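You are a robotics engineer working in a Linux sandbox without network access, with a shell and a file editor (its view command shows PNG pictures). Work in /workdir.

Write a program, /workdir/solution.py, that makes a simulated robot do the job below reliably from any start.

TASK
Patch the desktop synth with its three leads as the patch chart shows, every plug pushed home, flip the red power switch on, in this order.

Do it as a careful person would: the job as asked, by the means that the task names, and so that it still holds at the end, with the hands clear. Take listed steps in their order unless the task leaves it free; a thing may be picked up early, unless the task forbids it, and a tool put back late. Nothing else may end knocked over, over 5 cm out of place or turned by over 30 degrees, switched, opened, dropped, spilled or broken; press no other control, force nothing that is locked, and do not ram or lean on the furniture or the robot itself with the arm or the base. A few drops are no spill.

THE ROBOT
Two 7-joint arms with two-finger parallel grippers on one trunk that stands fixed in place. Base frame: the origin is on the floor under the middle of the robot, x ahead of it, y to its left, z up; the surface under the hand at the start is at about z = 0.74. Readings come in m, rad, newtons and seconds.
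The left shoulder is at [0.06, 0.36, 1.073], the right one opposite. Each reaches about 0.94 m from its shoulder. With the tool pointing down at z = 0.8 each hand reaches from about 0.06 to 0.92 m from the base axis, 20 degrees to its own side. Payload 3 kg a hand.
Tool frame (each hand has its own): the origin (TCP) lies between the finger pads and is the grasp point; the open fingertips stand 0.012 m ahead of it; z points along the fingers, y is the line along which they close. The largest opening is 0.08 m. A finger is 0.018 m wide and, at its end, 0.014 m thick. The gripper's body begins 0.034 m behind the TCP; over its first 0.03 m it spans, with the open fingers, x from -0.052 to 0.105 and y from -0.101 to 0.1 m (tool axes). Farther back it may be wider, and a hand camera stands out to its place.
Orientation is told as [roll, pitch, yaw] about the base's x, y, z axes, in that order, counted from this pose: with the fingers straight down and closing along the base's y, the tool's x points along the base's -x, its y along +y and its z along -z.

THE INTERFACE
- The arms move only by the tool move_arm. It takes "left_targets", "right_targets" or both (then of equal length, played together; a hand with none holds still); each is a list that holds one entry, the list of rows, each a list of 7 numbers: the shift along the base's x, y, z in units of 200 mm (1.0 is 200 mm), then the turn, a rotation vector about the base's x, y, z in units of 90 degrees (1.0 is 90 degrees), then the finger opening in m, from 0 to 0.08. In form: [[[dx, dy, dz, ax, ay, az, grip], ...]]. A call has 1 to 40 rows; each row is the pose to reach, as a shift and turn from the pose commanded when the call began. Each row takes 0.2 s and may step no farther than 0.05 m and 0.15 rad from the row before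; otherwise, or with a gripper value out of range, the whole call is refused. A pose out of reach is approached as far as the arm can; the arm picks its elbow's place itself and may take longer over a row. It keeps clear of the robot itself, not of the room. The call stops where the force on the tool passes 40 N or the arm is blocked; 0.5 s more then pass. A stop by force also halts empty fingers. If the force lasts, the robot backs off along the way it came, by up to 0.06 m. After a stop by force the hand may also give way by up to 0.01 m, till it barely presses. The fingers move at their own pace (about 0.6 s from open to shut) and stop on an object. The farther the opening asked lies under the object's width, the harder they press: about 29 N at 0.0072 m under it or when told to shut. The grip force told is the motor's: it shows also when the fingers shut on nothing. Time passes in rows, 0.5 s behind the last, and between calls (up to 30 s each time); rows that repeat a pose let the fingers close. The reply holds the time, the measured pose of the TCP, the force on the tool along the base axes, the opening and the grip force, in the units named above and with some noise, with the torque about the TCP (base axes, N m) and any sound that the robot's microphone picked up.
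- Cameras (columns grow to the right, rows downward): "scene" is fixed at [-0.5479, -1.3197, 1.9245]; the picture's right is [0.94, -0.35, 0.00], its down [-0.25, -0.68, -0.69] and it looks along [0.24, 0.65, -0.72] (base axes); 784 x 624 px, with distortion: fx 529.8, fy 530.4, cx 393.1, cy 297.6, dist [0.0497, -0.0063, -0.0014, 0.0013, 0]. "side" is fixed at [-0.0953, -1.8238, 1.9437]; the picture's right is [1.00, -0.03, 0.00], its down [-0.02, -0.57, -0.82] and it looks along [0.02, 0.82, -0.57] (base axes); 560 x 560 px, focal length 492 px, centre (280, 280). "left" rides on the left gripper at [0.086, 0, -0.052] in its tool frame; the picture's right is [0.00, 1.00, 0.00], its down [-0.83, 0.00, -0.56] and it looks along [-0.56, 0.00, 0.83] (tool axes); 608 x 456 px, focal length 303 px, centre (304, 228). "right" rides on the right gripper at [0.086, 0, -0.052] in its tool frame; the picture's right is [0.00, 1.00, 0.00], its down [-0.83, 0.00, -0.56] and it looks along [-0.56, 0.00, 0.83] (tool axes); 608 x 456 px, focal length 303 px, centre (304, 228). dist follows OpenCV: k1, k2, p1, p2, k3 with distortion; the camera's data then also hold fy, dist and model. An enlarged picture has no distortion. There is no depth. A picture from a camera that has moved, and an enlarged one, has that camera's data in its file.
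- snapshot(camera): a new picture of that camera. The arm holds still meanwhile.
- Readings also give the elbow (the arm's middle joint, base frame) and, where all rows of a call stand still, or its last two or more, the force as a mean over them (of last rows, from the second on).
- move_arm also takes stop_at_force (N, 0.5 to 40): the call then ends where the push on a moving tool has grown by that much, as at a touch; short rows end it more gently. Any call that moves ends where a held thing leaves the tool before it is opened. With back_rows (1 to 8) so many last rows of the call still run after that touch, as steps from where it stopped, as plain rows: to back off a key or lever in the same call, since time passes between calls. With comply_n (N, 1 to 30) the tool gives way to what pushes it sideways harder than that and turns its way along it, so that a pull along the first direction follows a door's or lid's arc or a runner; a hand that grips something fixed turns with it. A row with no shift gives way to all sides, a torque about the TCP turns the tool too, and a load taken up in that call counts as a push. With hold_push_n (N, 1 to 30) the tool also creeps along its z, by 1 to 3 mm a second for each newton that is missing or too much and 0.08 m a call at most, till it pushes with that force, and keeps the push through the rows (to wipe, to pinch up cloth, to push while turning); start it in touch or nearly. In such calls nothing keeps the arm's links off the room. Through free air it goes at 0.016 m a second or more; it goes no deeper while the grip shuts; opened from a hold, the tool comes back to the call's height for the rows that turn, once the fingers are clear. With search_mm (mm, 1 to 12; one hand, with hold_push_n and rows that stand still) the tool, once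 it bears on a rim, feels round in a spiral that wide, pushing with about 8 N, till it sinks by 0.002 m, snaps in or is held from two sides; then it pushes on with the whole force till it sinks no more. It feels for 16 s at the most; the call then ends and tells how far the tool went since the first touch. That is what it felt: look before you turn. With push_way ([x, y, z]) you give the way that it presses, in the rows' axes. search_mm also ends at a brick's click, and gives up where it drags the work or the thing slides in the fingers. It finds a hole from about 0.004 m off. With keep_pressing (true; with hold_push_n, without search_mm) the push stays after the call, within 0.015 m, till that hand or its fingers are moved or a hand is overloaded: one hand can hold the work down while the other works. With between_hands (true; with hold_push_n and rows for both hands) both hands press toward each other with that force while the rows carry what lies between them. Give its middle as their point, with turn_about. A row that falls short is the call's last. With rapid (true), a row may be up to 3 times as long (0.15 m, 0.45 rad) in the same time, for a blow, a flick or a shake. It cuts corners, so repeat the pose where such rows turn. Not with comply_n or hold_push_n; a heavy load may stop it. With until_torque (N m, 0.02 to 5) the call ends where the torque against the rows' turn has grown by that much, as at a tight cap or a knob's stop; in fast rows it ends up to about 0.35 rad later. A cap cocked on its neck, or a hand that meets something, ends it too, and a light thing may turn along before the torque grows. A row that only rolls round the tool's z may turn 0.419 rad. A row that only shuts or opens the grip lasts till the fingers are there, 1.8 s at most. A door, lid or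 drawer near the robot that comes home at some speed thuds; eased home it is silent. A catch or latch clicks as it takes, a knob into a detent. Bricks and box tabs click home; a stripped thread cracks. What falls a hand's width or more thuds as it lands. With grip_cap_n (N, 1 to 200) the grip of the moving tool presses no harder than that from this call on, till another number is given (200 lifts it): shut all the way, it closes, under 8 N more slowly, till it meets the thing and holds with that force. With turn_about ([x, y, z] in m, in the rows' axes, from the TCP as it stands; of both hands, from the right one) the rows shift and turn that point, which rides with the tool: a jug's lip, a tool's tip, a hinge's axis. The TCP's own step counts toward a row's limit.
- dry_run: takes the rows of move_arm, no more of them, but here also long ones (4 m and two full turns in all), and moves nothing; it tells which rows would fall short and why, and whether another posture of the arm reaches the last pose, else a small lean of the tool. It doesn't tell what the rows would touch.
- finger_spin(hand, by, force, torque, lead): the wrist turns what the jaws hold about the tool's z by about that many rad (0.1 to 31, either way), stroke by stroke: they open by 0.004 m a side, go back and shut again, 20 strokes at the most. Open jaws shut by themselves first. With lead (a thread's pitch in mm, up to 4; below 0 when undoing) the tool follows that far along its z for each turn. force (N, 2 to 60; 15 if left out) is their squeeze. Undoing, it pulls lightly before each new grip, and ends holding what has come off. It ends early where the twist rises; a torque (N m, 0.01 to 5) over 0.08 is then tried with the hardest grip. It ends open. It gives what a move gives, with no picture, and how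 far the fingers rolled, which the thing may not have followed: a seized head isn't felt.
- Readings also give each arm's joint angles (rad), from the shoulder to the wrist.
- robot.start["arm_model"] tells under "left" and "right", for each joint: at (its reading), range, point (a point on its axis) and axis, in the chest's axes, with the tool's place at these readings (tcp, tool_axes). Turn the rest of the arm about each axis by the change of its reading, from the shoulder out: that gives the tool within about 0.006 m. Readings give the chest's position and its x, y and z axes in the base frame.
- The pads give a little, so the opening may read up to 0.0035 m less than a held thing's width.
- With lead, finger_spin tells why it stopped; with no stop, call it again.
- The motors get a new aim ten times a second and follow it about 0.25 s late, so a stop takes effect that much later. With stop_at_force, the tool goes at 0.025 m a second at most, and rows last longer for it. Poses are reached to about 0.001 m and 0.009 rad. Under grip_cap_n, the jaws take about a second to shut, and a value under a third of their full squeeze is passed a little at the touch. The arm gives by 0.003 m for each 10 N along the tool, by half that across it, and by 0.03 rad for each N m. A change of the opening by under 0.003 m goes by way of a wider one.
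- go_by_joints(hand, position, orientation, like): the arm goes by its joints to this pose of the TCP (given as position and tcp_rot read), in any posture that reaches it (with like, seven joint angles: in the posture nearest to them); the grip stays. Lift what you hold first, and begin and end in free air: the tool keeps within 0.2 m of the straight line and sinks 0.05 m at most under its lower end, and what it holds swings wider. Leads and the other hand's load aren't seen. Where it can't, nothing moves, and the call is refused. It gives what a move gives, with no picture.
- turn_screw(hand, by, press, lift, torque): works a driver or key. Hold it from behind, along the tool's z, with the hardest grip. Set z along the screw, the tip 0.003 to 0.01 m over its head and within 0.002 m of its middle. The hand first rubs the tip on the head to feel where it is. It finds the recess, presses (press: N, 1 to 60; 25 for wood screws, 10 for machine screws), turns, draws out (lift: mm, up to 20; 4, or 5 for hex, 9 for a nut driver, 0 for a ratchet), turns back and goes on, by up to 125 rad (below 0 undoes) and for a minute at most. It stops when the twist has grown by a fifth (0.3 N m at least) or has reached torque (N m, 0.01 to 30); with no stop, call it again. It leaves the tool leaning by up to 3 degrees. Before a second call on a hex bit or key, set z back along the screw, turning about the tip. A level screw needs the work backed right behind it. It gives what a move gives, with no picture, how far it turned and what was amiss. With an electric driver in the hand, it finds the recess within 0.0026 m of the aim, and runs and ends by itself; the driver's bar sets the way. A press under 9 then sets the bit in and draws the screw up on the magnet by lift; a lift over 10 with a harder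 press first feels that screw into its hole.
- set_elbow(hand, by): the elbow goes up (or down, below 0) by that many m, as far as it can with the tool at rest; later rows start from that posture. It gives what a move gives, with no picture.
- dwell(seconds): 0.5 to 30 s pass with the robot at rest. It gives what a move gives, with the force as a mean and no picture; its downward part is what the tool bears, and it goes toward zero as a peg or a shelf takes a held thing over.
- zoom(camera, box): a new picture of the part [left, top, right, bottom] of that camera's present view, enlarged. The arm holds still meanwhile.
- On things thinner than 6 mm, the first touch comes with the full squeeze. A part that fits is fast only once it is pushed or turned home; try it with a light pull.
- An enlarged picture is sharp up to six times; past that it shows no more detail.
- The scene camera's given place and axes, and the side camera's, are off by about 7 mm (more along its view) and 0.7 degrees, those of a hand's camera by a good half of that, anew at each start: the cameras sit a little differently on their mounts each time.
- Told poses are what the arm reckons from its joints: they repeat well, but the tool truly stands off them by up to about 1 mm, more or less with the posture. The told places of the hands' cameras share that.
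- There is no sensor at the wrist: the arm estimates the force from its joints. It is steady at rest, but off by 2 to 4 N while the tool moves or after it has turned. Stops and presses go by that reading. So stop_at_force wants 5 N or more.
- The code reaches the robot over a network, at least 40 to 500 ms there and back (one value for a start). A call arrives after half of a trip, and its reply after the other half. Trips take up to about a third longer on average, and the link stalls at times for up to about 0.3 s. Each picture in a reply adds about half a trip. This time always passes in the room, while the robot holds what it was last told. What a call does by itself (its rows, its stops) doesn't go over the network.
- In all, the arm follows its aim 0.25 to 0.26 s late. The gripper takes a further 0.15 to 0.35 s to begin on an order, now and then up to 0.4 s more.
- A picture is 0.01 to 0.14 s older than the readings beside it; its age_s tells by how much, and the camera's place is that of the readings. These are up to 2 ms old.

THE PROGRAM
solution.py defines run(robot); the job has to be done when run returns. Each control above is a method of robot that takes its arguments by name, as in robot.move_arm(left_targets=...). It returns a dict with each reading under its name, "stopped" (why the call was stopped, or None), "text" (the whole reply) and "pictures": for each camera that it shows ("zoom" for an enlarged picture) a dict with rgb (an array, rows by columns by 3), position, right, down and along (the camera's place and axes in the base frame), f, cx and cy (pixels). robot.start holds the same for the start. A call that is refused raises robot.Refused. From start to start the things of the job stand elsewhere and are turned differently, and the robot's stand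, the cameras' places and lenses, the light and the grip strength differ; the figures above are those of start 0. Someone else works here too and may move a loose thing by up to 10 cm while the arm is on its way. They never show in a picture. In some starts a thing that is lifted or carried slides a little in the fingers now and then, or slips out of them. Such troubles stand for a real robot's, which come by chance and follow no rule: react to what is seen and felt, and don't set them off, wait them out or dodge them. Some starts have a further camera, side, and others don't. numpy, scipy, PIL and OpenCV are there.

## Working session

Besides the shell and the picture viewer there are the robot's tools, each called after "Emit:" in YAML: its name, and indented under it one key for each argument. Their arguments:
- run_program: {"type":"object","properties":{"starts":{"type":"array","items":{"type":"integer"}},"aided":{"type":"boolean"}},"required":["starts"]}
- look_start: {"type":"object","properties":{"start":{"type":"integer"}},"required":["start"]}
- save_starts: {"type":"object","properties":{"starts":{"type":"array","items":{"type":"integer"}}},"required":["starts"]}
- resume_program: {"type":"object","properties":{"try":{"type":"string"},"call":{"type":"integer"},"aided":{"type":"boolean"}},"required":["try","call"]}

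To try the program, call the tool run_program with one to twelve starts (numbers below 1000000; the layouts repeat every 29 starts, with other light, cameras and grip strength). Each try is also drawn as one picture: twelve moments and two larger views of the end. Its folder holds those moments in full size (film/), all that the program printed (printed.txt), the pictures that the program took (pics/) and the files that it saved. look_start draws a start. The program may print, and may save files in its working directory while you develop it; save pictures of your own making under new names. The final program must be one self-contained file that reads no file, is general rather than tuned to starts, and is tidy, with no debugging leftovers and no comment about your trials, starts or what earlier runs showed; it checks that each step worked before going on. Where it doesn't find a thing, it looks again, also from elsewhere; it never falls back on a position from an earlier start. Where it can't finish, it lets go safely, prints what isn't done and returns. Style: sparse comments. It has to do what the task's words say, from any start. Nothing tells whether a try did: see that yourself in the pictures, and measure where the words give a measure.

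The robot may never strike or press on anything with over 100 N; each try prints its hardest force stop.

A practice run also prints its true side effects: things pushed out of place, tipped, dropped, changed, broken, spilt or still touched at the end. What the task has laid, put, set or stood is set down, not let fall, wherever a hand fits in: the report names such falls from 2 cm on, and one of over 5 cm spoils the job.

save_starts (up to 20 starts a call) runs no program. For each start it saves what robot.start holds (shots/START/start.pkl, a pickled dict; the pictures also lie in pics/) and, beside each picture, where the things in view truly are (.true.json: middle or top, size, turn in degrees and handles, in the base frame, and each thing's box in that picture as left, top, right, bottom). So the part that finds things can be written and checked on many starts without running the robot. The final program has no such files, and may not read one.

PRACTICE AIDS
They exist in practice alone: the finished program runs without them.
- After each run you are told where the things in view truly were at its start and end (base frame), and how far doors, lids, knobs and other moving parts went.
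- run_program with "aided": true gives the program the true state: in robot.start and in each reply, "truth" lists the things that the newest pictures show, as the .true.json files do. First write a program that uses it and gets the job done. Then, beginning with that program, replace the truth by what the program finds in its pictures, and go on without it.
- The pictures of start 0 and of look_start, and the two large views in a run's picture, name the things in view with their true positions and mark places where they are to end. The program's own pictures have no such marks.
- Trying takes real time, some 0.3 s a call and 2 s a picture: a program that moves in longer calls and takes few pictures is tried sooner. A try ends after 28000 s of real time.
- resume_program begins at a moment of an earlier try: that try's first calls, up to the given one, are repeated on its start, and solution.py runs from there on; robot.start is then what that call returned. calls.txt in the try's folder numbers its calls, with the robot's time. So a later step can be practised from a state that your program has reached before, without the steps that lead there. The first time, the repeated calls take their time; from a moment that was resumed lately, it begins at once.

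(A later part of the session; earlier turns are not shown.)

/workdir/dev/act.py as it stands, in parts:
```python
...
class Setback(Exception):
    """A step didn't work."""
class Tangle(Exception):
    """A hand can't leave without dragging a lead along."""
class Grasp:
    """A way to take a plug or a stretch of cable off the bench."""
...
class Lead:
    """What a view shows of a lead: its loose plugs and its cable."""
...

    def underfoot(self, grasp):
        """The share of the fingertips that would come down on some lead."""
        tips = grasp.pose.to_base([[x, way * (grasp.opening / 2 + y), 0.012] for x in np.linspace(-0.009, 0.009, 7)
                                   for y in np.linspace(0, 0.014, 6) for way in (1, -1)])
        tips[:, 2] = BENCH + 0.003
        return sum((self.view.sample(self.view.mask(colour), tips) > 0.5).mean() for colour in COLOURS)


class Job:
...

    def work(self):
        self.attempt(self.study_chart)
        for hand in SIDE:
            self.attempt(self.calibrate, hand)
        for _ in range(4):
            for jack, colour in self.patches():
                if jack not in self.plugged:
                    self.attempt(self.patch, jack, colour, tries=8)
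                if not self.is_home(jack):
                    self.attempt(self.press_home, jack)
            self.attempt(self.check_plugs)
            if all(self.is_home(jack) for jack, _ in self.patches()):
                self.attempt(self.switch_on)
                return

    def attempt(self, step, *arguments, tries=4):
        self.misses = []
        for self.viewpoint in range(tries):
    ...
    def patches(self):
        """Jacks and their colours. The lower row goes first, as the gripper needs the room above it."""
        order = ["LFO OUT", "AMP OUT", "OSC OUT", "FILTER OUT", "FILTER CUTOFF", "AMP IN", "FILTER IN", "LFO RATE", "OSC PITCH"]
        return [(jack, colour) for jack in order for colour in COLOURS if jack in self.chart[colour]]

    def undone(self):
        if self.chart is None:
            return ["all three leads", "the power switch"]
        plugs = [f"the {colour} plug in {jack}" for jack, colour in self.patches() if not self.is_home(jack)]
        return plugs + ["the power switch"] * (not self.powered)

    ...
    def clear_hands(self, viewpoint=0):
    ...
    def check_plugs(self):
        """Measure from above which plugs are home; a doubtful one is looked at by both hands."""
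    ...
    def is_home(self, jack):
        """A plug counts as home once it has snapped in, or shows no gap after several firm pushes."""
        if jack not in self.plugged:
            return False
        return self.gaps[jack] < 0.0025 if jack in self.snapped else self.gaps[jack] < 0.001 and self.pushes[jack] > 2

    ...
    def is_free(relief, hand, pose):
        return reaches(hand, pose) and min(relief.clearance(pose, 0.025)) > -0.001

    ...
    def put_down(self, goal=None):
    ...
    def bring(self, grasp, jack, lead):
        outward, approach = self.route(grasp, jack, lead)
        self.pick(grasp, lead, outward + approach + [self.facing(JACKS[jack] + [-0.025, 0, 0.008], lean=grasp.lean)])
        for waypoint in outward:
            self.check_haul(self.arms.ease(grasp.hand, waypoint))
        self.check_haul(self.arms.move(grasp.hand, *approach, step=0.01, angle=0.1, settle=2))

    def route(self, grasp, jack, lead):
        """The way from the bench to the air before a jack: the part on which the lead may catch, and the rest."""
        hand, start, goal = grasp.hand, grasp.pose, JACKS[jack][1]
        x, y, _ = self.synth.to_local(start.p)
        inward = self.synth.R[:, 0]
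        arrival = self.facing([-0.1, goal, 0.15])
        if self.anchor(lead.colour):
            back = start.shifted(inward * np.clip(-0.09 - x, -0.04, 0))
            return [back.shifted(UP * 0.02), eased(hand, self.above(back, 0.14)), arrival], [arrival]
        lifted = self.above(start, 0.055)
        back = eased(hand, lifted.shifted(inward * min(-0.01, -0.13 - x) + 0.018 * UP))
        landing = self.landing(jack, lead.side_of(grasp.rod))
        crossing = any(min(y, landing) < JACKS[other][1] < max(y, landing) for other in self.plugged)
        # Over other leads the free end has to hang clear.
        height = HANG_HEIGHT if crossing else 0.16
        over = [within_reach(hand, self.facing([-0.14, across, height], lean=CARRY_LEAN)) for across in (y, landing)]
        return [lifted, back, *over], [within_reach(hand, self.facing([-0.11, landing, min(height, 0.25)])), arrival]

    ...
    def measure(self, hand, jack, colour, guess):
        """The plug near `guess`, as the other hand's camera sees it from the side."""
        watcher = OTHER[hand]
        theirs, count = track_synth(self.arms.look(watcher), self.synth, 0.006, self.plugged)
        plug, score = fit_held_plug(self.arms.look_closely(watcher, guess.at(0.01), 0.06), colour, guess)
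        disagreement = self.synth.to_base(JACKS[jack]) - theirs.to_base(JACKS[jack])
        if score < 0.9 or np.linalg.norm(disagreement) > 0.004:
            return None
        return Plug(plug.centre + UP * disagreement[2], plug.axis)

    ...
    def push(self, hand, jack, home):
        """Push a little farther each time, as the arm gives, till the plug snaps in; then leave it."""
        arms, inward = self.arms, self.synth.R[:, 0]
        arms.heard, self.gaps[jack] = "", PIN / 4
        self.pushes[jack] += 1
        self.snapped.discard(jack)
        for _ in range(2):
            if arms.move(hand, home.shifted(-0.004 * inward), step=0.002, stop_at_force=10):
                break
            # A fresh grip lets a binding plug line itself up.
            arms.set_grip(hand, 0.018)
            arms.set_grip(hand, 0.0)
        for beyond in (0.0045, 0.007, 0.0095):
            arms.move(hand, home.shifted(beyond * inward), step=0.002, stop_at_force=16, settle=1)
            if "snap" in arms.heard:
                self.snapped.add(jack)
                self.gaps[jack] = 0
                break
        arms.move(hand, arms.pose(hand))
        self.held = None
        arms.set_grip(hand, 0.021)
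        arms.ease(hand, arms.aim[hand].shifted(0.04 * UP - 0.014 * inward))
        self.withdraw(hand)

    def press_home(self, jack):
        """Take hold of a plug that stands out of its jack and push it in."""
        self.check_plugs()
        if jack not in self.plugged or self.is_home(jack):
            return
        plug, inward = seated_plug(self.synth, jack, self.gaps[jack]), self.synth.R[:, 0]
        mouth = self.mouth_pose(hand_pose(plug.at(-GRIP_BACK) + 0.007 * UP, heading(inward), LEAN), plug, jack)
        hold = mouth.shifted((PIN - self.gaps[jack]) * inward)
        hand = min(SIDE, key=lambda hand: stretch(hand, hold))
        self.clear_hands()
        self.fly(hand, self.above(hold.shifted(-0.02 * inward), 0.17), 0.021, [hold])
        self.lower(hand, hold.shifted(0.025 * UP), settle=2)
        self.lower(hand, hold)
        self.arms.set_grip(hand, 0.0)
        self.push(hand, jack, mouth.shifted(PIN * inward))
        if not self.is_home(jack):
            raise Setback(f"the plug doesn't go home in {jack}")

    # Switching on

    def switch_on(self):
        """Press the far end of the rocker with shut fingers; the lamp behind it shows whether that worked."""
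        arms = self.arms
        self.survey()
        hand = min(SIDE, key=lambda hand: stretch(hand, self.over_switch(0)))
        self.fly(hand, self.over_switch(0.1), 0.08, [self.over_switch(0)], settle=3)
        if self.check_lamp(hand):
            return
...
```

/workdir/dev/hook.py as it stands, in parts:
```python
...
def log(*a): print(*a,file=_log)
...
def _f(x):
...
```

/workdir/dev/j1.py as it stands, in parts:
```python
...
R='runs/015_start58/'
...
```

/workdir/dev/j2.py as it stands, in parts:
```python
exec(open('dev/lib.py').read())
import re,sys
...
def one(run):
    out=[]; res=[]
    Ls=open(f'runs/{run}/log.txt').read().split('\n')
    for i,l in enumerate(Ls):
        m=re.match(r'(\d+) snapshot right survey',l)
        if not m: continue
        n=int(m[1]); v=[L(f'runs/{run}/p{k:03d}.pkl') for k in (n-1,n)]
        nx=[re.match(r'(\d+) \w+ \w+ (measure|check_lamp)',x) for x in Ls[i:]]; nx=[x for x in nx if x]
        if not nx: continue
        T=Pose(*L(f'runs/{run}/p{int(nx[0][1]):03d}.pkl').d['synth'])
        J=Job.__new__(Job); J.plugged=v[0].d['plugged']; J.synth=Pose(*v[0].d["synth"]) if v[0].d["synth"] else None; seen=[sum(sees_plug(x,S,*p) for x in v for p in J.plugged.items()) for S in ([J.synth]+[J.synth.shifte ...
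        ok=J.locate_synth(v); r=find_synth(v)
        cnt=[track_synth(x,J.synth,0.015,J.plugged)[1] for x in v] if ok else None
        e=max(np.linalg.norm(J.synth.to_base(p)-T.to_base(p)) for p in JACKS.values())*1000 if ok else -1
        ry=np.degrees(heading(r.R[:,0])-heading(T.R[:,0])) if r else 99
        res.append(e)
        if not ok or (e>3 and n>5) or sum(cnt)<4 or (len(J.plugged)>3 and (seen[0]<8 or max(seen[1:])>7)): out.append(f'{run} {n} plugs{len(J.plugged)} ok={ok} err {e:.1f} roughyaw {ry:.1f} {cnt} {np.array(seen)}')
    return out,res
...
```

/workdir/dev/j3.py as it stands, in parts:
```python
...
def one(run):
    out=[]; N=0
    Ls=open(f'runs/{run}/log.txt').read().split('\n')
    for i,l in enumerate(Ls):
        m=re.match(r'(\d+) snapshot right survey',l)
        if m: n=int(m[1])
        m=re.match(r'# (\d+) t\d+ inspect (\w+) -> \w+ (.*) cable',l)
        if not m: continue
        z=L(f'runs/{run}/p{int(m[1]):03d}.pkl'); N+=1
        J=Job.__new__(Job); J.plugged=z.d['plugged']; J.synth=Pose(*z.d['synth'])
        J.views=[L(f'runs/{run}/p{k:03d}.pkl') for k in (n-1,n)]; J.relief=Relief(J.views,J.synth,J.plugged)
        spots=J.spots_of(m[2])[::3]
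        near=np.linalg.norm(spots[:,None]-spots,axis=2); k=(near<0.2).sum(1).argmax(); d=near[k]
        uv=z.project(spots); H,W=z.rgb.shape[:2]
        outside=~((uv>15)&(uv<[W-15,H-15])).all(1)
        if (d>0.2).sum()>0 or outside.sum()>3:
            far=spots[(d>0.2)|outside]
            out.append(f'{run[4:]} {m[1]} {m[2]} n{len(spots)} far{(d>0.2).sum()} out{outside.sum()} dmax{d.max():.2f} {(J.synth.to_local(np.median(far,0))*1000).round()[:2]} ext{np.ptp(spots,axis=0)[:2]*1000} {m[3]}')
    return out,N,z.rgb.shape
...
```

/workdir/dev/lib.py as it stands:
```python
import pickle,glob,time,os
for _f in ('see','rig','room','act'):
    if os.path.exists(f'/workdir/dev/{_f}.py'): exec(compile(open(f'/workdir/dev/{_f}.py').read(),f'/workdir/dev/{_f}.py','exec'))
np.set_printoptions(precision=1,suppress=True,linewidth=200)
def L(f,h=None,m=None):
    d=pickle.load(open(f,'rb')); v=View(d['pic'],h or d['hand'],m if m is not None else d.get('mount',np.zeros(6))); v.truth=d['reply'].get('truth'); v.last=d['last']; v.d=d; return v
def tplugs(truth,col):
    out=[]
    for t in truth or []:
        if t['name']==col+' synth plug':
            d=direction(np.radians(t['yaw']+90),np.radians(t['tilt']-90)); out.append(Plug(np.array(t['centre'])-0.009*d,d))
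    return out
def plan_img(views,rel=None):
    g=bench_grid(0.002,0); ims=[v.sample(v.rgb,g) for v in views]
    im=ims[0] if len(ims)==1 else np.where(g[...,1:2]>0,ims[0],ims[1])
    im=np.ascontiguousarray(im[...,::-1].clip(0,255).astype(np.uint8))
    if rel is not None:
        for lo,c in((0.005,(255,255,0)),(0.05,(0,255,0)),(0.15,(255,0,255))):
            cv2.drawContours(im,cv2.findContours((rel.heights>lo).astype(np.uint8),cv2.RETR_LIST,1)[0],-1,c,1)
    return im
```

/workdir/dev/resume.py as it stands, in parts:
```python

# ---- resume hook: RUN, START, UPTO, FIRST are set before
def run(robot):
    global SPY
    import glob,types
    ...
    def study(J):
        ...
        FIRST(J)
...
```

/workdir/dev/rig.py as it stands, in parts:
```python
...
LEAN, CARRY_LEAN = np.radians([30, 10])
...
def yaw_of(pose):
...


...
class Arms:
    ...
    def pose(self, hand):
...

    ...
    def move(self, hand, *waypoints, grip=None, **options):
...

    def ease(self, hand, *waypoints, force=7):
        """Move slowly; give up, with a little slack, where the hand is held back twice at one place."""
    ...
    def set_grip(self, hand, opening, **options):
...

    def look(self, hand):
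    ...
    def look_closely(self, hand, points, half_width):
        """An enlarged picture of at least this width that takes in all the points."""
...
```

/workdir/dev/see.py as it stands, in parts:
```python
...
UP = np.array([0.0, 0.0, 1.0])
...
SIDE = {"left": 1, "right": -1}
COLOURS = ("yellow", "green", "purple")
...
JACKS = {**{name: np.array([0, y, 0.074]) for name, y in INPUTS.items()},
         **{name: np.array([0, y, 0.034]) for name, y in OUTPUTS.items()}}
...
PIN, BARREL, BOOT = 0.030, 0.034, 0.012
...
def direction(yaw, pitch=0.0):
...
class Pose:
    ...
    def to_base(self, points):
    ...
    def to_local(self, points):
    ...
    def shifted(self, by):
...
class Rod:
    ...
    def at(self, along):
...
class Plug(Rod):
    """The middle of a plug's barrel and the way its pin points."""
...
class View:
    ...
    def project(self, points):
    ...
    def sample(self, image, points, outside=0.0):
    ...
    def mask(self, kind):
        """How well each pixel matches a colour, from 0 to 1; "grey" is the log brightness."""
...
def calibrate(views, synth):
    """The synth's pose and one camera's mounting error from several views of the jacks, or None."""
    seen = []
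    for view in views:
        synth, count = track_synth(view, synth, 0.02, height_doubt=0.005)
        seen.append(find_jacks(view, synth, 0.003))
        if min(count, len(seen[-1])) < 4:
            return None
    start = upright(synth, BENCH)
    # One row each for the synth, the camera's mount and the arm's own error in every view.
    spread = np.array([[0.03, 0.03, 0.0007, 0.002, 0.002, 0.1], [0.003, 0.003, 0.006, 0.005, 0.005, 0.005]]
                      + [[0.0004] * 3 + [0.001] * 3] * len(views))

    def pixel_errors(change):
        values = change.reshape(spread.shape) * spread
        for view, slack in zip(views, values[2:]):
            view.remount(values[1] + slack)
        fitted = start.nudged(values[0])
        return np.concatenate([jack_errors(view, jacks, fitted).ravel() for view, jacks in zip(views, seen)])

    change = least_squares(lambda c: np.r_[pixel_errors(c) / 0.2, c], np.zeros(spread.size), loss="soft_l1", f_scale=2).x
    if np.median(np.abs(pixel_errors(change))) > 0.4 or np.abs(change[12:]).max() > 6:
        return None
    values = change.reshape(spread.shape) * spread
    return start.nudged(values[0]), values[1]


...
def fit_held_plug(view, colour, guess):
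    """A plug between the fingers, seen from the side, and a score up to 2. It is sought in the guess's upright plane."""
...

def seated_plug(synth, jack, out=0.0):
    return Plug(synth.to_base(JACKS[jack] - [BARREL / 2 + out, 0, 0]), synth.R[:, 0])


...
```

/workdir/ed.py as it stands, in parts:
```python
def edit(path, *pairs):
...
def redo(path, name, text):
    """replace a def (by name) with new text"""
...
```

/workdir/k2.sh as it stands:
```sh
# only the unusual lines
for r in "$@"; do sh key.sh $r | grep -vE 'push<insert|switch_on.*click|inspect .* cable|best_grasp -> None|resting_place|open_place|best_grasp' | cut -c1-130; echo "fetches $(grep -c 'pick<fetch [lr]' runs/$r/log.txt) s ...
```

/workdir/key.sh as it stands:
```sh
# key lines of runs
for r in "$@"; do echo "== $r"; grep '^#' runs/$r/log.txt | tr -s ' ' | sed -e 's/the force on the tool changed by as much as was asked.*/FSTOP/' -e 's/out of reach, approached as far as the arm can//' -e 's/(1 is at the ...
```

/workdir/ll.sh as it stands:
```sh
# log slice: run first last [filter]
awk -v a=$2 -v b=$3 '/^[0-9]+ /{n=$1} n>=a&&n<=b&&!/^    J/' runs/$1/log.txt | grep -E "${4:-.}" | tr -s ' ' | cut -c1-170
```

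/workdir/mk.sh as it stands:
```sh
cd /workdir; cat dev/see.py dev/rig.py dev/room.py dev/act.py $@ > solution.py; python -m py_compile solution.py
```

View /workdir/v/a.png

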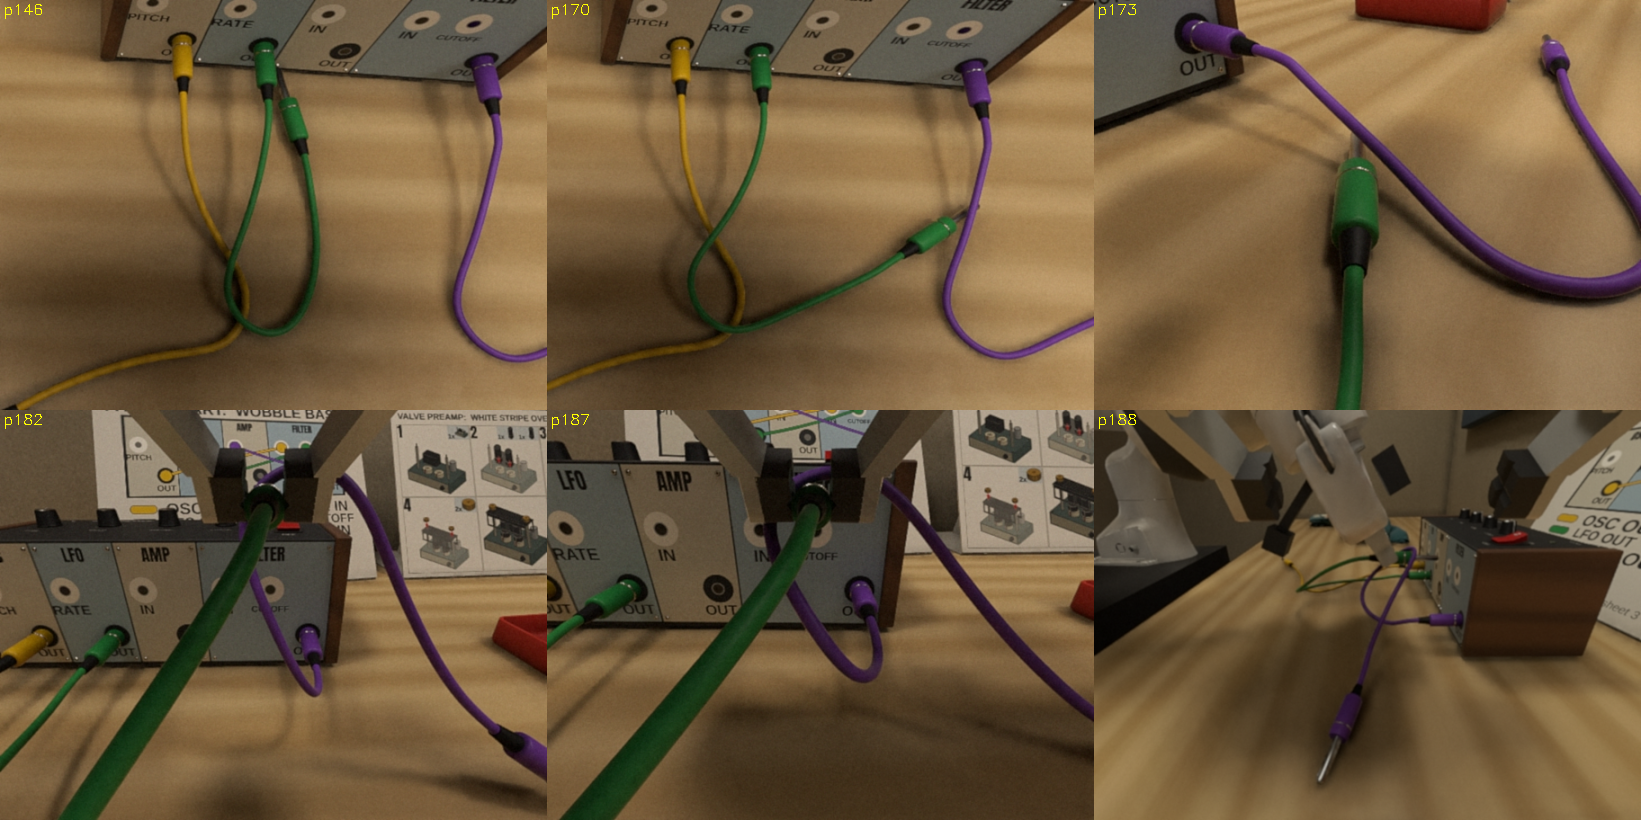

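```bash
cd /workdir && python - <<'E'
from ed import *
edit('dev/see.py','''def seated_plug(''','''def is_crossed(view, colour, plug):
    """Whether a cable shows in front of a plug's pin or of the fore part of its barrel."""
    rears = {other: BARREL / 2 + 0.005 if other == colour else 0.005 for other in COLOURS}
    return any(view.sample(view.mask(other), plug.at(np.arange(rear, BARREL / 2 + PIN - 0.002, 0.001))).sum() > 2
               for other, rear in rears.items())


def seated_plug(''')
edit('dev/act.py','''    def underfoot(''','''    def is_covered(self, plug):
        """Whether lifting this plug might scoop up a cable."""
        return any(is_crossed(self.view, self.colour, Plug(plug.at(ahead) + rise * UP, plug.axis))
                   for ahead, rise in ((0, 0), (0.008, 0), (0.008, 0.012)))

    def underfoot(''')
E
cat > dev/j4.py <<'E'
exec(open('dev/lib.py').read())
import re,sys
N=[0,0]; ims=[]
def P(S,t):
    m=re.match(r'P(\[.*\])(-?\d+)/(-?\d+)',t); return Plug(S.to_base(np.array(eval(m[1]))/1000),S.R@direction(*np.radians([int(m[2]),int(m[3])])))
def crop(v,p,tag,w):
    c=v.project(p.at(0.02)); w=int(v.f*w/v.pose.to_local(p.centre)[2])
    im=cv2.resize(cv2.getRectSubPix(v.rgb.astype(np.uint8),(2*w,2*w),tuple(map(float,c))),(200,200))[::-1,::-1,::-1].copy()
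    cv2.putText(im,tag,(2,12),0,0.4,(0,255,255)); ims.append(im)
for run in sys.argv[1:]:
    for l in open(f'runs/{run}/log.txt'):
        m=re.match(r'# (\d+) t\d+ fit_held_plug (\w+) -> (P.*?) [\d.]+$',l)
        if m:
            v=L(f'runs/{run}/p{int(m[1]):03d}.pkl'); N[0]+=1; p=P(Pose(*v.d['synth']),m[3])
            if is_crossed(v,m[2],p): print('HELD',run,m[1]); crop(v,p,'H'+run[9:]+' '+m[1],0.05)
        m=re.match(r'# (\d+) t\d+ inspect (\w+) -> \w+ (\[.*\]) cable',l)
        if m:
            v=L(f'runs/{run}/p{int(m[1]):03d}.pkl'); ld=Lead.__new__(Lead); ld.view,ld.colour=v,m[2]
            for t in eval(m[3]):
                N[1]+=1; p=P(Pose(*v.d['synth']),t)
                if ld.is_covered(p): crop(v,p,run[9:]+' '+m[1],0.06)
print(N,len(ims))
while len(ims)%8: ims.append(ims[0]*0)
cv2.imwrite('v/a.png',np.vstack([np.hstack(ims[i:i+8]) for i in range(0,len(ims),8)][:5]))
E
python dev/j4.py $(cd runs; ls -d 012_* 013_* 015_* 018_*)
```

```text
HELD 012_start8 340
HELD 013_start41 195
HELD 015_start58 454
HELD 018_start295 185
HELD 018_start301 189
[194, 504] 31
```

View /workdir/v/a.png

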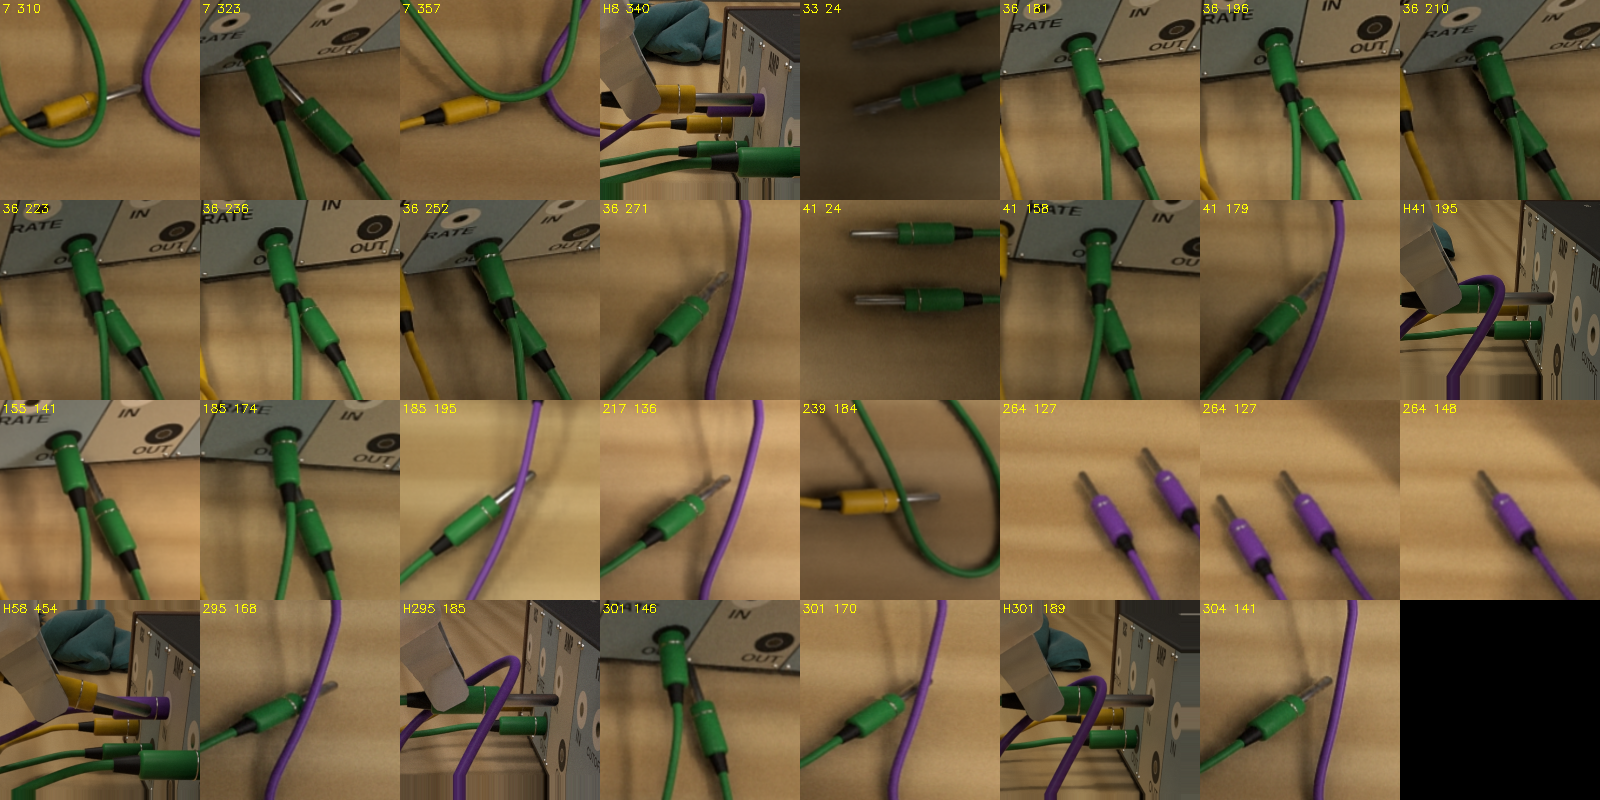

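```bash
cd /workdir && python - <<'E'
exec(open('dev/lib.py').read())
import re
def P(S,t):
    m=re.match(r'P(\[.*\])(-?\d+)/(-?\d+)',t); return Plug(S.to_base(np.array(eval(m[1]))/1000),S.R@direction(*np.radians([int(m[2]),int(m[3])])))
ims=[]
for run,n in(('012_start8',340),('015_start58',454),('013_start41',195),('018_start295',185),('018_start301',189)):
    l=[l for l in open(f'runs/{run}/log.txt') if l.startswith(f'# {n} ') and 'fit_held' in l][0]
    m=re.match(r'# (\d+) t\d+ fit_held_plug (\w+) -> (P.*?) [\d.]+$',l)
    v=L(f'runs/{run}/p{n}.pkl'); p=P(Pose(*v.d['synth']),m[3])
    for c in COLOURS:
        s=v.sample(v.mask(c),p.at(np.arange(0.005,0.047,0.001)))
        if s.sum()>0.2: print(run,c[0],''.join(str(int(x*9.4)) for x in s))
    ims.append(v.rgb[::-1,::-1,::-1])
cv2.imwrite('v/a.png',np.hstack(ims[:2]))
E
```

```text
012_start8 y 999980999999900000000000000000000000000000
012_start8 g 000000000000000000000000000001111024662000
015_start58 y 999990999999900000000000000000000000000000
015_start58 g 000000000000000000000000000000000236531320
013_start41 g 999992999996000000000000000000000000000000
013_start41 p 000000000000999990000000000000000000000000
018_start295 g 999999997999000000000000000000000000000000
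018_start295 p 000000000000999999400000000000000000000000
018_start301 g 999990999999000000000000000000000000000000
018_start301 p 000000000000999998000000000000000000000000[ WARN:0@0.403] global loadsave.cpp:1063 imwrite_ Unsupported depth image for selected encoder is fallbacked to CV_8U.
```

View /workdir/v/a.png

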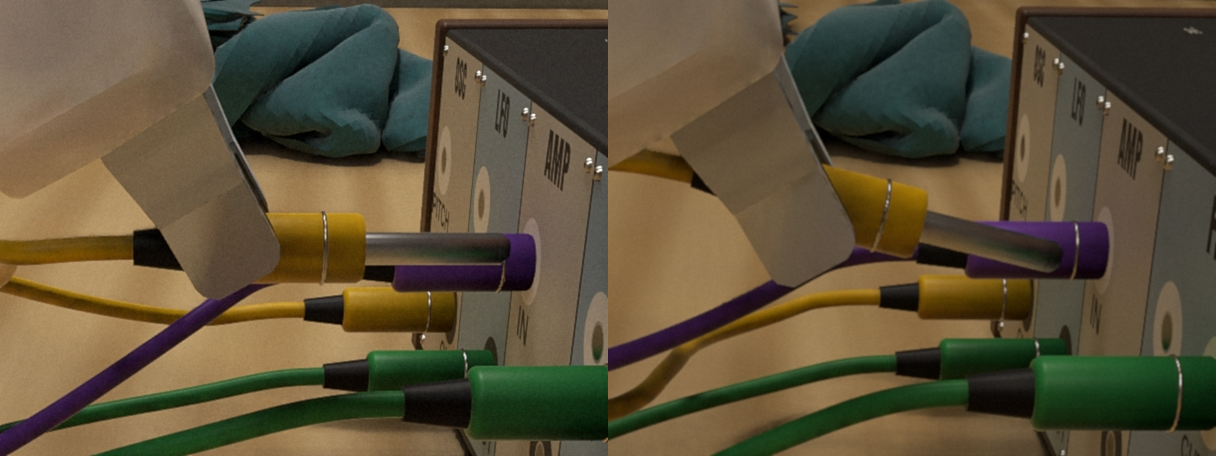

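```bash
cd /workdir && python - <<'E'
from ed import *
redo('dev/see.py','is_crossed','''
def is_crossed(view, colour, plug):
    """Whether a cable shows in front of a plug's pin or of the fore part of its barrel; faint reflections don't count."""
    for other in COLOURS:
        line = plug.at(np.arange(0.028 if other == colour else 0.005, 0.045, 0.001))
        if np.sum(view.sample(view.mask(other), line) ** 3) > 1.6:
            return True
    return False
''')
redo('dev/act.py','work','''
    def work(self):
        self.attempt(self.study_chart)
        for hand in SIDE:
            self.attempt(self.calibrate, hand)
        for _ in range(24):
            jack, colour = self.open_patches()[0]
            if jack in self.plugged:
                self.attempt(self.press_home, jack, tries=5)
            else:
                self.attempt(self.patch, jack, colour, tries=8)
            if not self.open_patches():
                self.attempt(self.check_plugs)
            if not self.open_patches():
                self.attempt(self.switch_on)
                return
''')
edit('dev/act.py','''    def undone(self):''','''    def open_patches(self):
        return [(jack, colour) for jack, colour in self.patches() if not self.is_home(jack)]

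    def undone(self):''',
'''for jack, colour in self.patches() if not self.is_home(jack)]
        return plugs''','''for jack, colour in self.open_patches()]
        return plugs''',
'''        hand, start, goal = grasp.hand, grasp.pose, JACKS[jack][1]
''','''        hand, goal = grasp.hand, JACKS[jack][1]
''',
'''    def route(self, grasp, jack, lead):''','''    def way_out(self, grasp, lead):
        """A plug that lies under a cable is first drawn back along the bench."""
        for distance in (0.05, 0.035, 0.02) if lead.is_covered(grasp.rod) else ():
            pose = grasp.pose.shifted(0.003 * UP - distance * direction(yaw_of(grasp.pose)))
            if self.is_free(self.relief, grasp.hand, pose):
                return [pose]
        return []

    def route(self, grasp, start, jack, lead):''',
'''        outward, approach = self.route(grasp, jack, lead)
''','''        way_out = self.way_out(grasp, lead)
        outward, approach = self.route(grasp, [grasp.pose, *way_out][-1], jack, lead)
''',
'''        for waypoint in outward:
''','''        for waypoint in way_out + outward:
''',
'''        plug, score = fit_held_plug(self.arms.look_closely(watcher, guess.at(0.01), 0.06), colour, guess)
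''','''        view = self.arms.look_closely(watcher, guess.at(0.01), 0.06)
        plug, score = fit_held_plug(view, colour, guess)
''',
'''            return None
        return Plug(plug.centre + UP''','''            return None
        if is_crossed(view, colour, plug) and self.viewpoint < 4:
            raise Setback(f"a cable hangs on the {colour} plug")
        return Plug(plug.centre + UP''',
'''        self.arms.set_grip(hand, 0.0)
        self.push(hand, jack, mouth.shifted(PIN * inward))
        if not self.is_home(jack):
            raise Setback(f"the plug doesn't go home in {jack}")
''','''        self.arms.set_grip(hand, 0.0)
        if self.pushes[jack] < 3:
            self.push(hand, jack, mouth.shifted(PIN * inward))
            return
        self.held = Grasp(hand, plug, 0, LEAN, 0.007), self.plugged[jack]
        self.arms.move(hand, mouth.shifted(-0.03 * inward), step=0.002, stop_at_force=20)
        self.pushes[jack] = 0
        if self.arms.reply["stopped"]:
            self.leave(hand)
        else:
            self.arms.ease(hand, mouth.shifted(-0.09 * inward))
            self.put_down()
        self.check_plugs()
''',
'''        """Take hold of a plug that stands out of its jack and push it in."""''',
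'''        """Take hold of a plug that stands out of its jack and push it in; if that keeps failing, pull it out."""''',
'''        arms.move(hand, arms.pose(hand))
        self.held = None
        arms.set_grip(hand, 0.021)
        arms.ease(hand, arms.aim[hand].shifted(0.04 * UP - 0.014 * inward))
''','''        self.leave(hand)

    def leave(self, hand):
        arms = self.arms
        arms.move(hand, arms.pose(hand))
        self.held = None
        arms.set_grip(hand, 0.021)
        arms.ease(hand, arms.aim[hand].shifted(0.04 * UP - 0.014 * self.synth.R[:, 0]))
''')
E
python dev/j4.py $(cd runs; ls -d 012_* 013_* 015_* 018_*)
cat > dev/r.py <<'E'
RUN,START,UPTO='018_start301',301,205
def FIRST(J):
    J.plugged['FILTER CUTOFF']='green'; J.gaps['FILTER CUTOFF']=0.005; J.pushes['FILTER CUTOFF']=3
E
sh mk.sh dev/hook.py dev/r.py dev/resume.py; sh k2.sh 018_start293 | cut -c1-100
```

```text
HELD 013_start41 195
HELD 018_start295 185
HELD 018_start301 189
[194, 504] 24
== 018_start293
104 enter<insert !! ["stopped in row 15 (right hand): FSTOP
130 out  -0.0018 0.0012 -0.0014 0.0011
146 t324 pinch -> R[19, 147, 2]-180/0
264 out  -0.0021 -0.0016 -0.0016 0.0096 -0.0016 -0.0012 -0.0004 0.0097
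271 push<press_home !! ["stopped in row 3 (right hand): FSTOP
274 push<press_home !! ["stopped in row 3 (right hand): FSTOP
297 SETBACK the purple lead isn't in the fingers check_hold<pick
351 out  -0.0021 -0.0016 -0.0017 0.0000 0.0108 -0.0010 -0.0012 -0.0007 -0.0001 0.0105
358 push<press_home !! ["stopped in row 4 (left hand): FSTOP
361 push<press_home !! ["stopped in row 3 (left hand): FSTOP
364 push<press_home !! ['heard: snap', "stopped in row 8 (left hand): FSTOP
420 out  -0.0020 -0.0016 -0.0017 0.0002 0.0034 -0.0002 -0.0006 -0.0013 -0.0005 -0.0001 -0.0002 -0.00
fetches 2 snaps 6
```

Emit:
resume_program:
  try: "018_start301"
  call: 205

```text
start 301: the program ran to its end; ended at 898 s after 182 calls; force stops 0; side effects: none; picture: runs/019_start301/film.png
truly, at the start (base frame, m): yellow synth lead middle [0.567, -0.229, 0.743]; yellow synth plug middle [0.686, -0.227, 0.747], turned -99.0 degrees; yellow synth plug middle [0.679, -0.269, 0.747], turned -99.0 degrees; green synth lead middle [0.477, -0.017, 0.743]; green synth plug middle [0.526, 0.091, 0.747], turned -35.0 degrees; green synth plug middle [0.561, 0.068, 0.747], turned -35.0 degrees; purple synth lead middle [0.52, 0.211, 0.743]; purple synth plug middle [0.633, 0.25, 0.747], turned -81.0 degrees; purple synth plug middle [0.639, 0.209, 0.747], turned -81.0 degrees; red power switch middle [0.696, -0.123, 0.856], turned to -14.0 degrees (shut -14.0, open 14.0); thumb nut middle [0.606, -0.487, 0.892], turned -90.0 degrees; desktop synth tune knob middle [0.738, 0.092, 0.86], turned to -20.0 degrees (shut -140.0, open 140.0); valve guard middle [0.606, -0.555, 0.859], turned -90.0 degrees; desktop synth speed knob middle [0.734, 0.037, 0.86], turned to 40.0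 degrees (shut -140.0, open 140.0); valve middle [0.606, -0.529, 0.828], turned -90.0 degrees; thumb nut middle [0.606, -0.623, 0.892], turned -90.0 degrees
truly, at the end (base frame, m): yellow synth lead middle [0.559, 0.009, 0.776]; yellow synth plug middle [0.651, -0.07, 0.814], turned -95.0 degrees; yellow synth plug middle [0.663, 0.083, 0.774], turned -94.0 degrees; green synth lead middle [0.542, -0.032, 0.776]; green synth plug middle [0.657, 0.023, 0.774], turned -94.0 degrees; green synth plug middle [0.648, -0.104, 0.814], turned -95.0 degrees; purple synth lead middle [0.551, -0.062, 0.776]; purple synth plug middle [0.646, -0.135, 0.774], turned -95.0 degrees; purple synth plug middle [0.656, -0.007, 0.814], turned -94.0 degrees; red power switch middle [0.697, -0.124, 0.856], turned to 14.0 degrees (shut -14.0, open 14.0); thumb nut middle [0.606, -0.487, 0.892], turned -90.0 degrees; desktop synth cutoff knob middle [0.725, -0.07, 0.86], turned to 75.0 degrees (shut -140.0, open 140.0); desktop synth tune knob middle [0.738, 0.092, 0.86], turned to -20.0 degrees (shut -140.0, open 140.0); desktop synth speed knob middle [0.734, 0.037, 0.86], turned to 40.0 degrees (shut -140.0, open 140.0); desktop synth volume knob middle [0.729, -0.018, 0.86], turned to -60.0 degrees (shut -140.0, open 140.0); scrap tray middle [0.62, -0.375, 0.754], turned -88.0 degrees
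truly, parts that move: red power switch turns from -14 (shut) to 14 (open) degrees: -14 at the start, -14 to 14 on the way, 14 at the end; desktop synth tune knob turns from -140 (shut) to 140 (open) degrees: -20 at the start, -20 to -20 on the way, -20 at the end; desktop synth speed knob turns from -140 (shut) to 140 (open) degrees: 40 at the start, 40 to 40 on the way, 40 at the end; desktop synth cutoff knob turns from -140 (shut) to 140 (open) degrees: 75 at the start, 75 to 75 on the way, 75 at the end; desktop synth volume knob turns from -140 (shut) to 140 (open) degrees: -60 at the start, -60 to -60 on the way, -60 at the end
```

```bash
cd /workdir && sh key.sh 019_start301 | cut -c1-110
```

```text
== 019_start301
217 out  -0.0010 -0.0017 -0.0017 0.0044 -0.0000 -0.0017 -0.0002 0.0044
226 t550 resting_place green -> [-180, -85, 16]-28
248 out  -0.0011 -0.0017 -0.0017 inf 0.0001 -0.0017 -0.0013 inf
253 t603 inspect purple -> purple ['P[-141, -251, 7]-78/0'] cable21
254 t603 inspect yellow -> yellow ['P[-282, 222, 7]124/-0'] cable22
255 t603 inspect green -> green ['P[-164, -100, 7]-60/0'] cable20
255 t603 best_grasp -> G(left P[-164, -100, 7]-60/0 skew0 lean18 op28 c0.9)
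261 straddle<pick !! ["stopped in row 11 (left hand): FSTOP
278 push<insert !! ["stopped in row 7 (left hand): FSTOP
292 t680 inspect yellow -> yellow ['P[-282, 222, 7]124/-0'] cable23
293 t680 inspect purple -> purple ['P[-182, -216, 7]-96/0'] cable22
293 t680 best_grasp -> G(left P[-182, -216, 7]-96/0 skew0 lean18 op28 c0.3)
316 push<insert !! ["stopped in row 7 (left hand): FSTOP
330 t764 inspect yellow -> yellow ['P[-283, 223, 7]123/0'] cable23
354 push<insert !! ["stopped in row 7 (right hand): FSTOP
370 out  -0.0007 -0.0017 -0.0016 -0.0001 -0.0003 -0.0002
383 switch_on !! ['heard: click']
```

```bash
cd /workdir && cat > dev/r.py <<'E'
RUN,START,UPTO='018_start301',301,165
def FIRST(J):
    w=J.way_out
    def once(*a):
        def again(*a):
            r=w(*a); log('#',SPY.n,'way_out',[_f(p) for p in r]); return r
        J.way_out=again; return []
    J.way_out=once
    i=J.insert
    def ins(*a):
        i(*a); J.clear_hands(); J.arms.look('right'); raise Tangle('end')
    J.insert=ins
E
sh mk.sh dev/hook.py dev/r.py dev/resume.py
```

```text
(no output)
```

Emit:
resume_program:
  try: "018_start301"
  call: 165

```text
start 301: the program ran to its end; ended at 654 s after 107 calls; force stops 0; side effects: none; picture: runs/020_start301/film.png
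truly, at the start (base frame, m): yellow synth lead middle [0.567, -0.229, 0.743]; yellow synth plug middle [0.686, -0.227, 0.747], turned -99.0 degrees; yellow synth plug middle [0.679, -0.269, 0.747], turned -99.0 degrees; green synth lead middle [0.477, -0.017, 0.743]; green synth plug middle [0.526, 0.091, 0.747], turned -35.0 degrees; green synth plug middle [0.561, 0.068, 0.747], turned -35.0 degrees; purple synth lead middle [0.52, 0.211, 0.743]; purple synth plug middle [0.633, 0.25, 0.747], turned -81.0 degrees; purple synth plug middle [0.639, 0.209, 0.747], turned -81.0 degrees; red power switch middle [0.696, -0.123, 0.856], turned to -14.0 degrees (shut -14.0, open 14.0); thumb nut middle [0.606, -0.487, 0.892], turned -90.0 degrees; desktop synth tune knob middle [0.738, 0.092, 0.86], turned to -20.0 degrees (shut -140.0, open 140.0); valve guard middle [0.606, -0.555, 0.859], turned -90.0 degrees; desktop synth speed knob middle [0.734, 0.037, 0.86], turned to 40.0 degrees (shut -140.0, open 140.0); valve middle [0.606, -0.529, 0.828], turned -90.0 degrees; thumb nut middle [0.606, -0.623, 0.892], turned -90.0 degrees
truly, at the end (base frame, m): yellow synth lead middle [0.496, 0.102, 0.75]; yellow synth plug middle [0.396, 0.239, 0.747], turned 29.0 degrees; yellow synth plug middle [0.663, 0.083, 0.774], turned -95.0 degrees; green synth lead middle [0.541, -0.03, 0.776]; green synth plug middle [0.657, 0.023, 0.774], turned -95.0 degrees; green synth plug middle [0.647, -0.104, 0.814], turned -94.0 degrees; purple synth lead middle [0.591, -0.029, 0.773]; purple synth plug middle [0.645, -0.135, 0.774], turned -95.0 degrees; purple synth plug middle [0.471, 0.001, 0.748], turned 100.0 degrees; red power switch middle [0.696, -0.123, 0.856], turned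 to -14.0 degrees (shut -14.0, open 14.0); thumb nut middle [0.606, -0.487, 0.892], turned -90.0 degrees; desktop synth cutoff knob middle [0.725, -0.07, 0.86], turned to 75.0 degrees (shut -140.0, open 140.0); desktop synth tune knob middle [0.738, 0.092, 0.86], turned to -20.0 degrees (shut -140.0, open 140.0); desktop synth speed knob middle [0.734, 0.037, 0.86], turned to 40.0 degrees (shut -140.0, open 140.0); desktop synth volume knob middle [0.729, -0.018, 0.86], turned to -60.0 degrees (shut -140.0, open 140.0); scrap tray middle [0.62, -0.375, 0.754], turned -88.0 degrees
truly, parts that move: red power switch turns from -14 (shut) to 14 (open) degrees: -14 at the start, -14 to -14 on the way, -14 at the end; desktop synth tune knob turns from -140 (shut) to 140 (open) degrees: -20 at the start, -20 to -20 on the way, -20 at the end; desktop synth speed knob turns from -140 (shut) to 140 (open) degrees: 40 at the start, 40 to 40 on the way, 40 at the end; desktop synth cutoff knob turns from -140 (shut) to 140 (open) degrees: 75 at the start, 75 to 75 on the way, 75 at the end; desktop synth volume knob turns from -140 (shut) to 140 (open) degrees: -60 at the start, -60 to -60 on the way, -60 at the end
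Stopped: end
Not done: the purple plug in AMP IN, the yellow plug in FILTER IN, the power switch
```

```bash
cd /workdir && sh key.sh 020_start301 | cut -c1-110
```

```text
== 020_start301
169 t423 inspect purple -> purple ['P[-144, -278, 7]-70/0'] cable21
170 t423 inspect yellow -> yellow ['P[-282, 222, 7]123/-0'] cable23
171 t423 inspect green -> green ['P[-129, -88, 7]-55/1'] cable22
171 t423 best_grasp -> G(left P[-129, -88, 7]-55/1 skew0 lean30 op28 c0.6)
176 straddle<pick !! ["stopped in row 11 (left hand): FSTOP
190 SETBACK a cable hangs on the green plug measure<insert
190 t470 resting_place green -> [-120, -55, 16]-21
204 t502 inspect purple -> purple ['P[-144, -225, 7]-75/0'] cable22
205 t502 inspect yellow -> yellow ['P[-283, 223, 7]124/0'] cable20
206 t502 inspect green -> green ['P[-125, -82, 7]-56/-0'] cable21
206 t502 best_grasp -> G(left P[-125, -82, 7]-56/-0 skew10 lean30 op32 c0.6)
206 way_out []
223 SETBACK a cable hangs on the green plug measure<insert
223 t544 resting_place green -> [-120, -25, 16]-4
234 clear_hands<survey !! ['heard: thud']
237 t576 inspect green -> green ['P[-73, -66, 7]-31/0'] cable21
237 way_out ['[-126, -35, 19]-31']
259 push<insert !! ["stopped in row 7 (left hand): FSTOP
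262 push<insert !! ["stopped in row 3 (left hand): FSTOP
```

```bash
cd /workdir && sh ll.sh 020_start301 223 236 | cut -c1-110; R=runs/020_start301; ls $R/film | tr '\n' ' '; python sh.py a 3 0.9 $R/p206.pkl $R/p209.pkl $R/p221.pkl $R/p223.pkl $R/p235.pkl $R/p272.pkl
```

```text
223 zoom right measure<insert
# 223 t544 fit_held_plug green -> P[-67, -94, 93]0/0 1.3548372
# 223 SETBACK a cable hangs on the green plug measure<insert
# 223 t544 resting_place green -> [-120, -25, 16]-4
224 t546 put_down l [574.5 -99.2 843.1] [ 0.1 -30.3 -4.5] F [0.1, 0.4, 0.0] w12.3
225 t549 put_down l [535. -95.5 843.2] [ 0.1 -30.3 -4.5] F [-0.9, -1.2, -0.4] w12.3
226 t553 put_down l [540.1 -27.2 842.7] [ -0.1 -30. -8.3] F [2.7, 0.2, -2.4] w12.3
227 t556 put_down l [540.1 -27.4 773.8] [ -0.2 -30. -8.2] F [0.1, 0.9, 1.0] w12.3
228 t559 put_down l [540.4 -27.3 757.6] [ -0.1 -30. -8.2] F [-2.1, -3.3, -0.7] w12.3
229 t560 let_go<put_down l [540.4 -27.3 757.7] [ -0.1 -30. -8.2] F [-2.0, -3.3, -0.9] w28.3
230 t562 let_go<put_down l [540.4 -27.3 771.8] [ -0.1 -30. -8.3] F [-1.2, -2.6, -2.5] w28.3
231 t563 let_go<put_down l [540.5 -27.2 771.7] [ -0.1 -30. -8.2] F [-1.2, -2.5, -1.9] w40.3
232 t571 withdraw<let_go l [540.6 -27.2 959.4] [ 0.1 -10. -8.4] F [0.4, 0.6, -3.0] w40.5
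233 t572 clear_hands<survey r [ 549.4 -287.6 959.6] [ 0.3 -29.6 85.1] F [-0.4, 2.4, -0.4] w80.0
234 t576 clear_hands<survey l [ 511.9 300.1 1119.8] [-0.2 10.2 0. ] F [0.6, 2.6, 1.3] w80.0
234 t576 clear_hands<survey r [ 512.3 -300.4 1119.8] [-0.2 10. 0.3] F [1.2, -3.3, -1.0] w80.0
# 234 clear_hands<survey !! ['heard: thud']
235 snapshot left survey<patch
236 snapshot right survey<patch
00_0s.png 01_24s.png 02_50s.png 03_88s.png 04_114s.png 05_150s.png 06_193s.png 07_240s.png 08_308s.png 09_429s.png 10_531s.png 11_654s.png 
```

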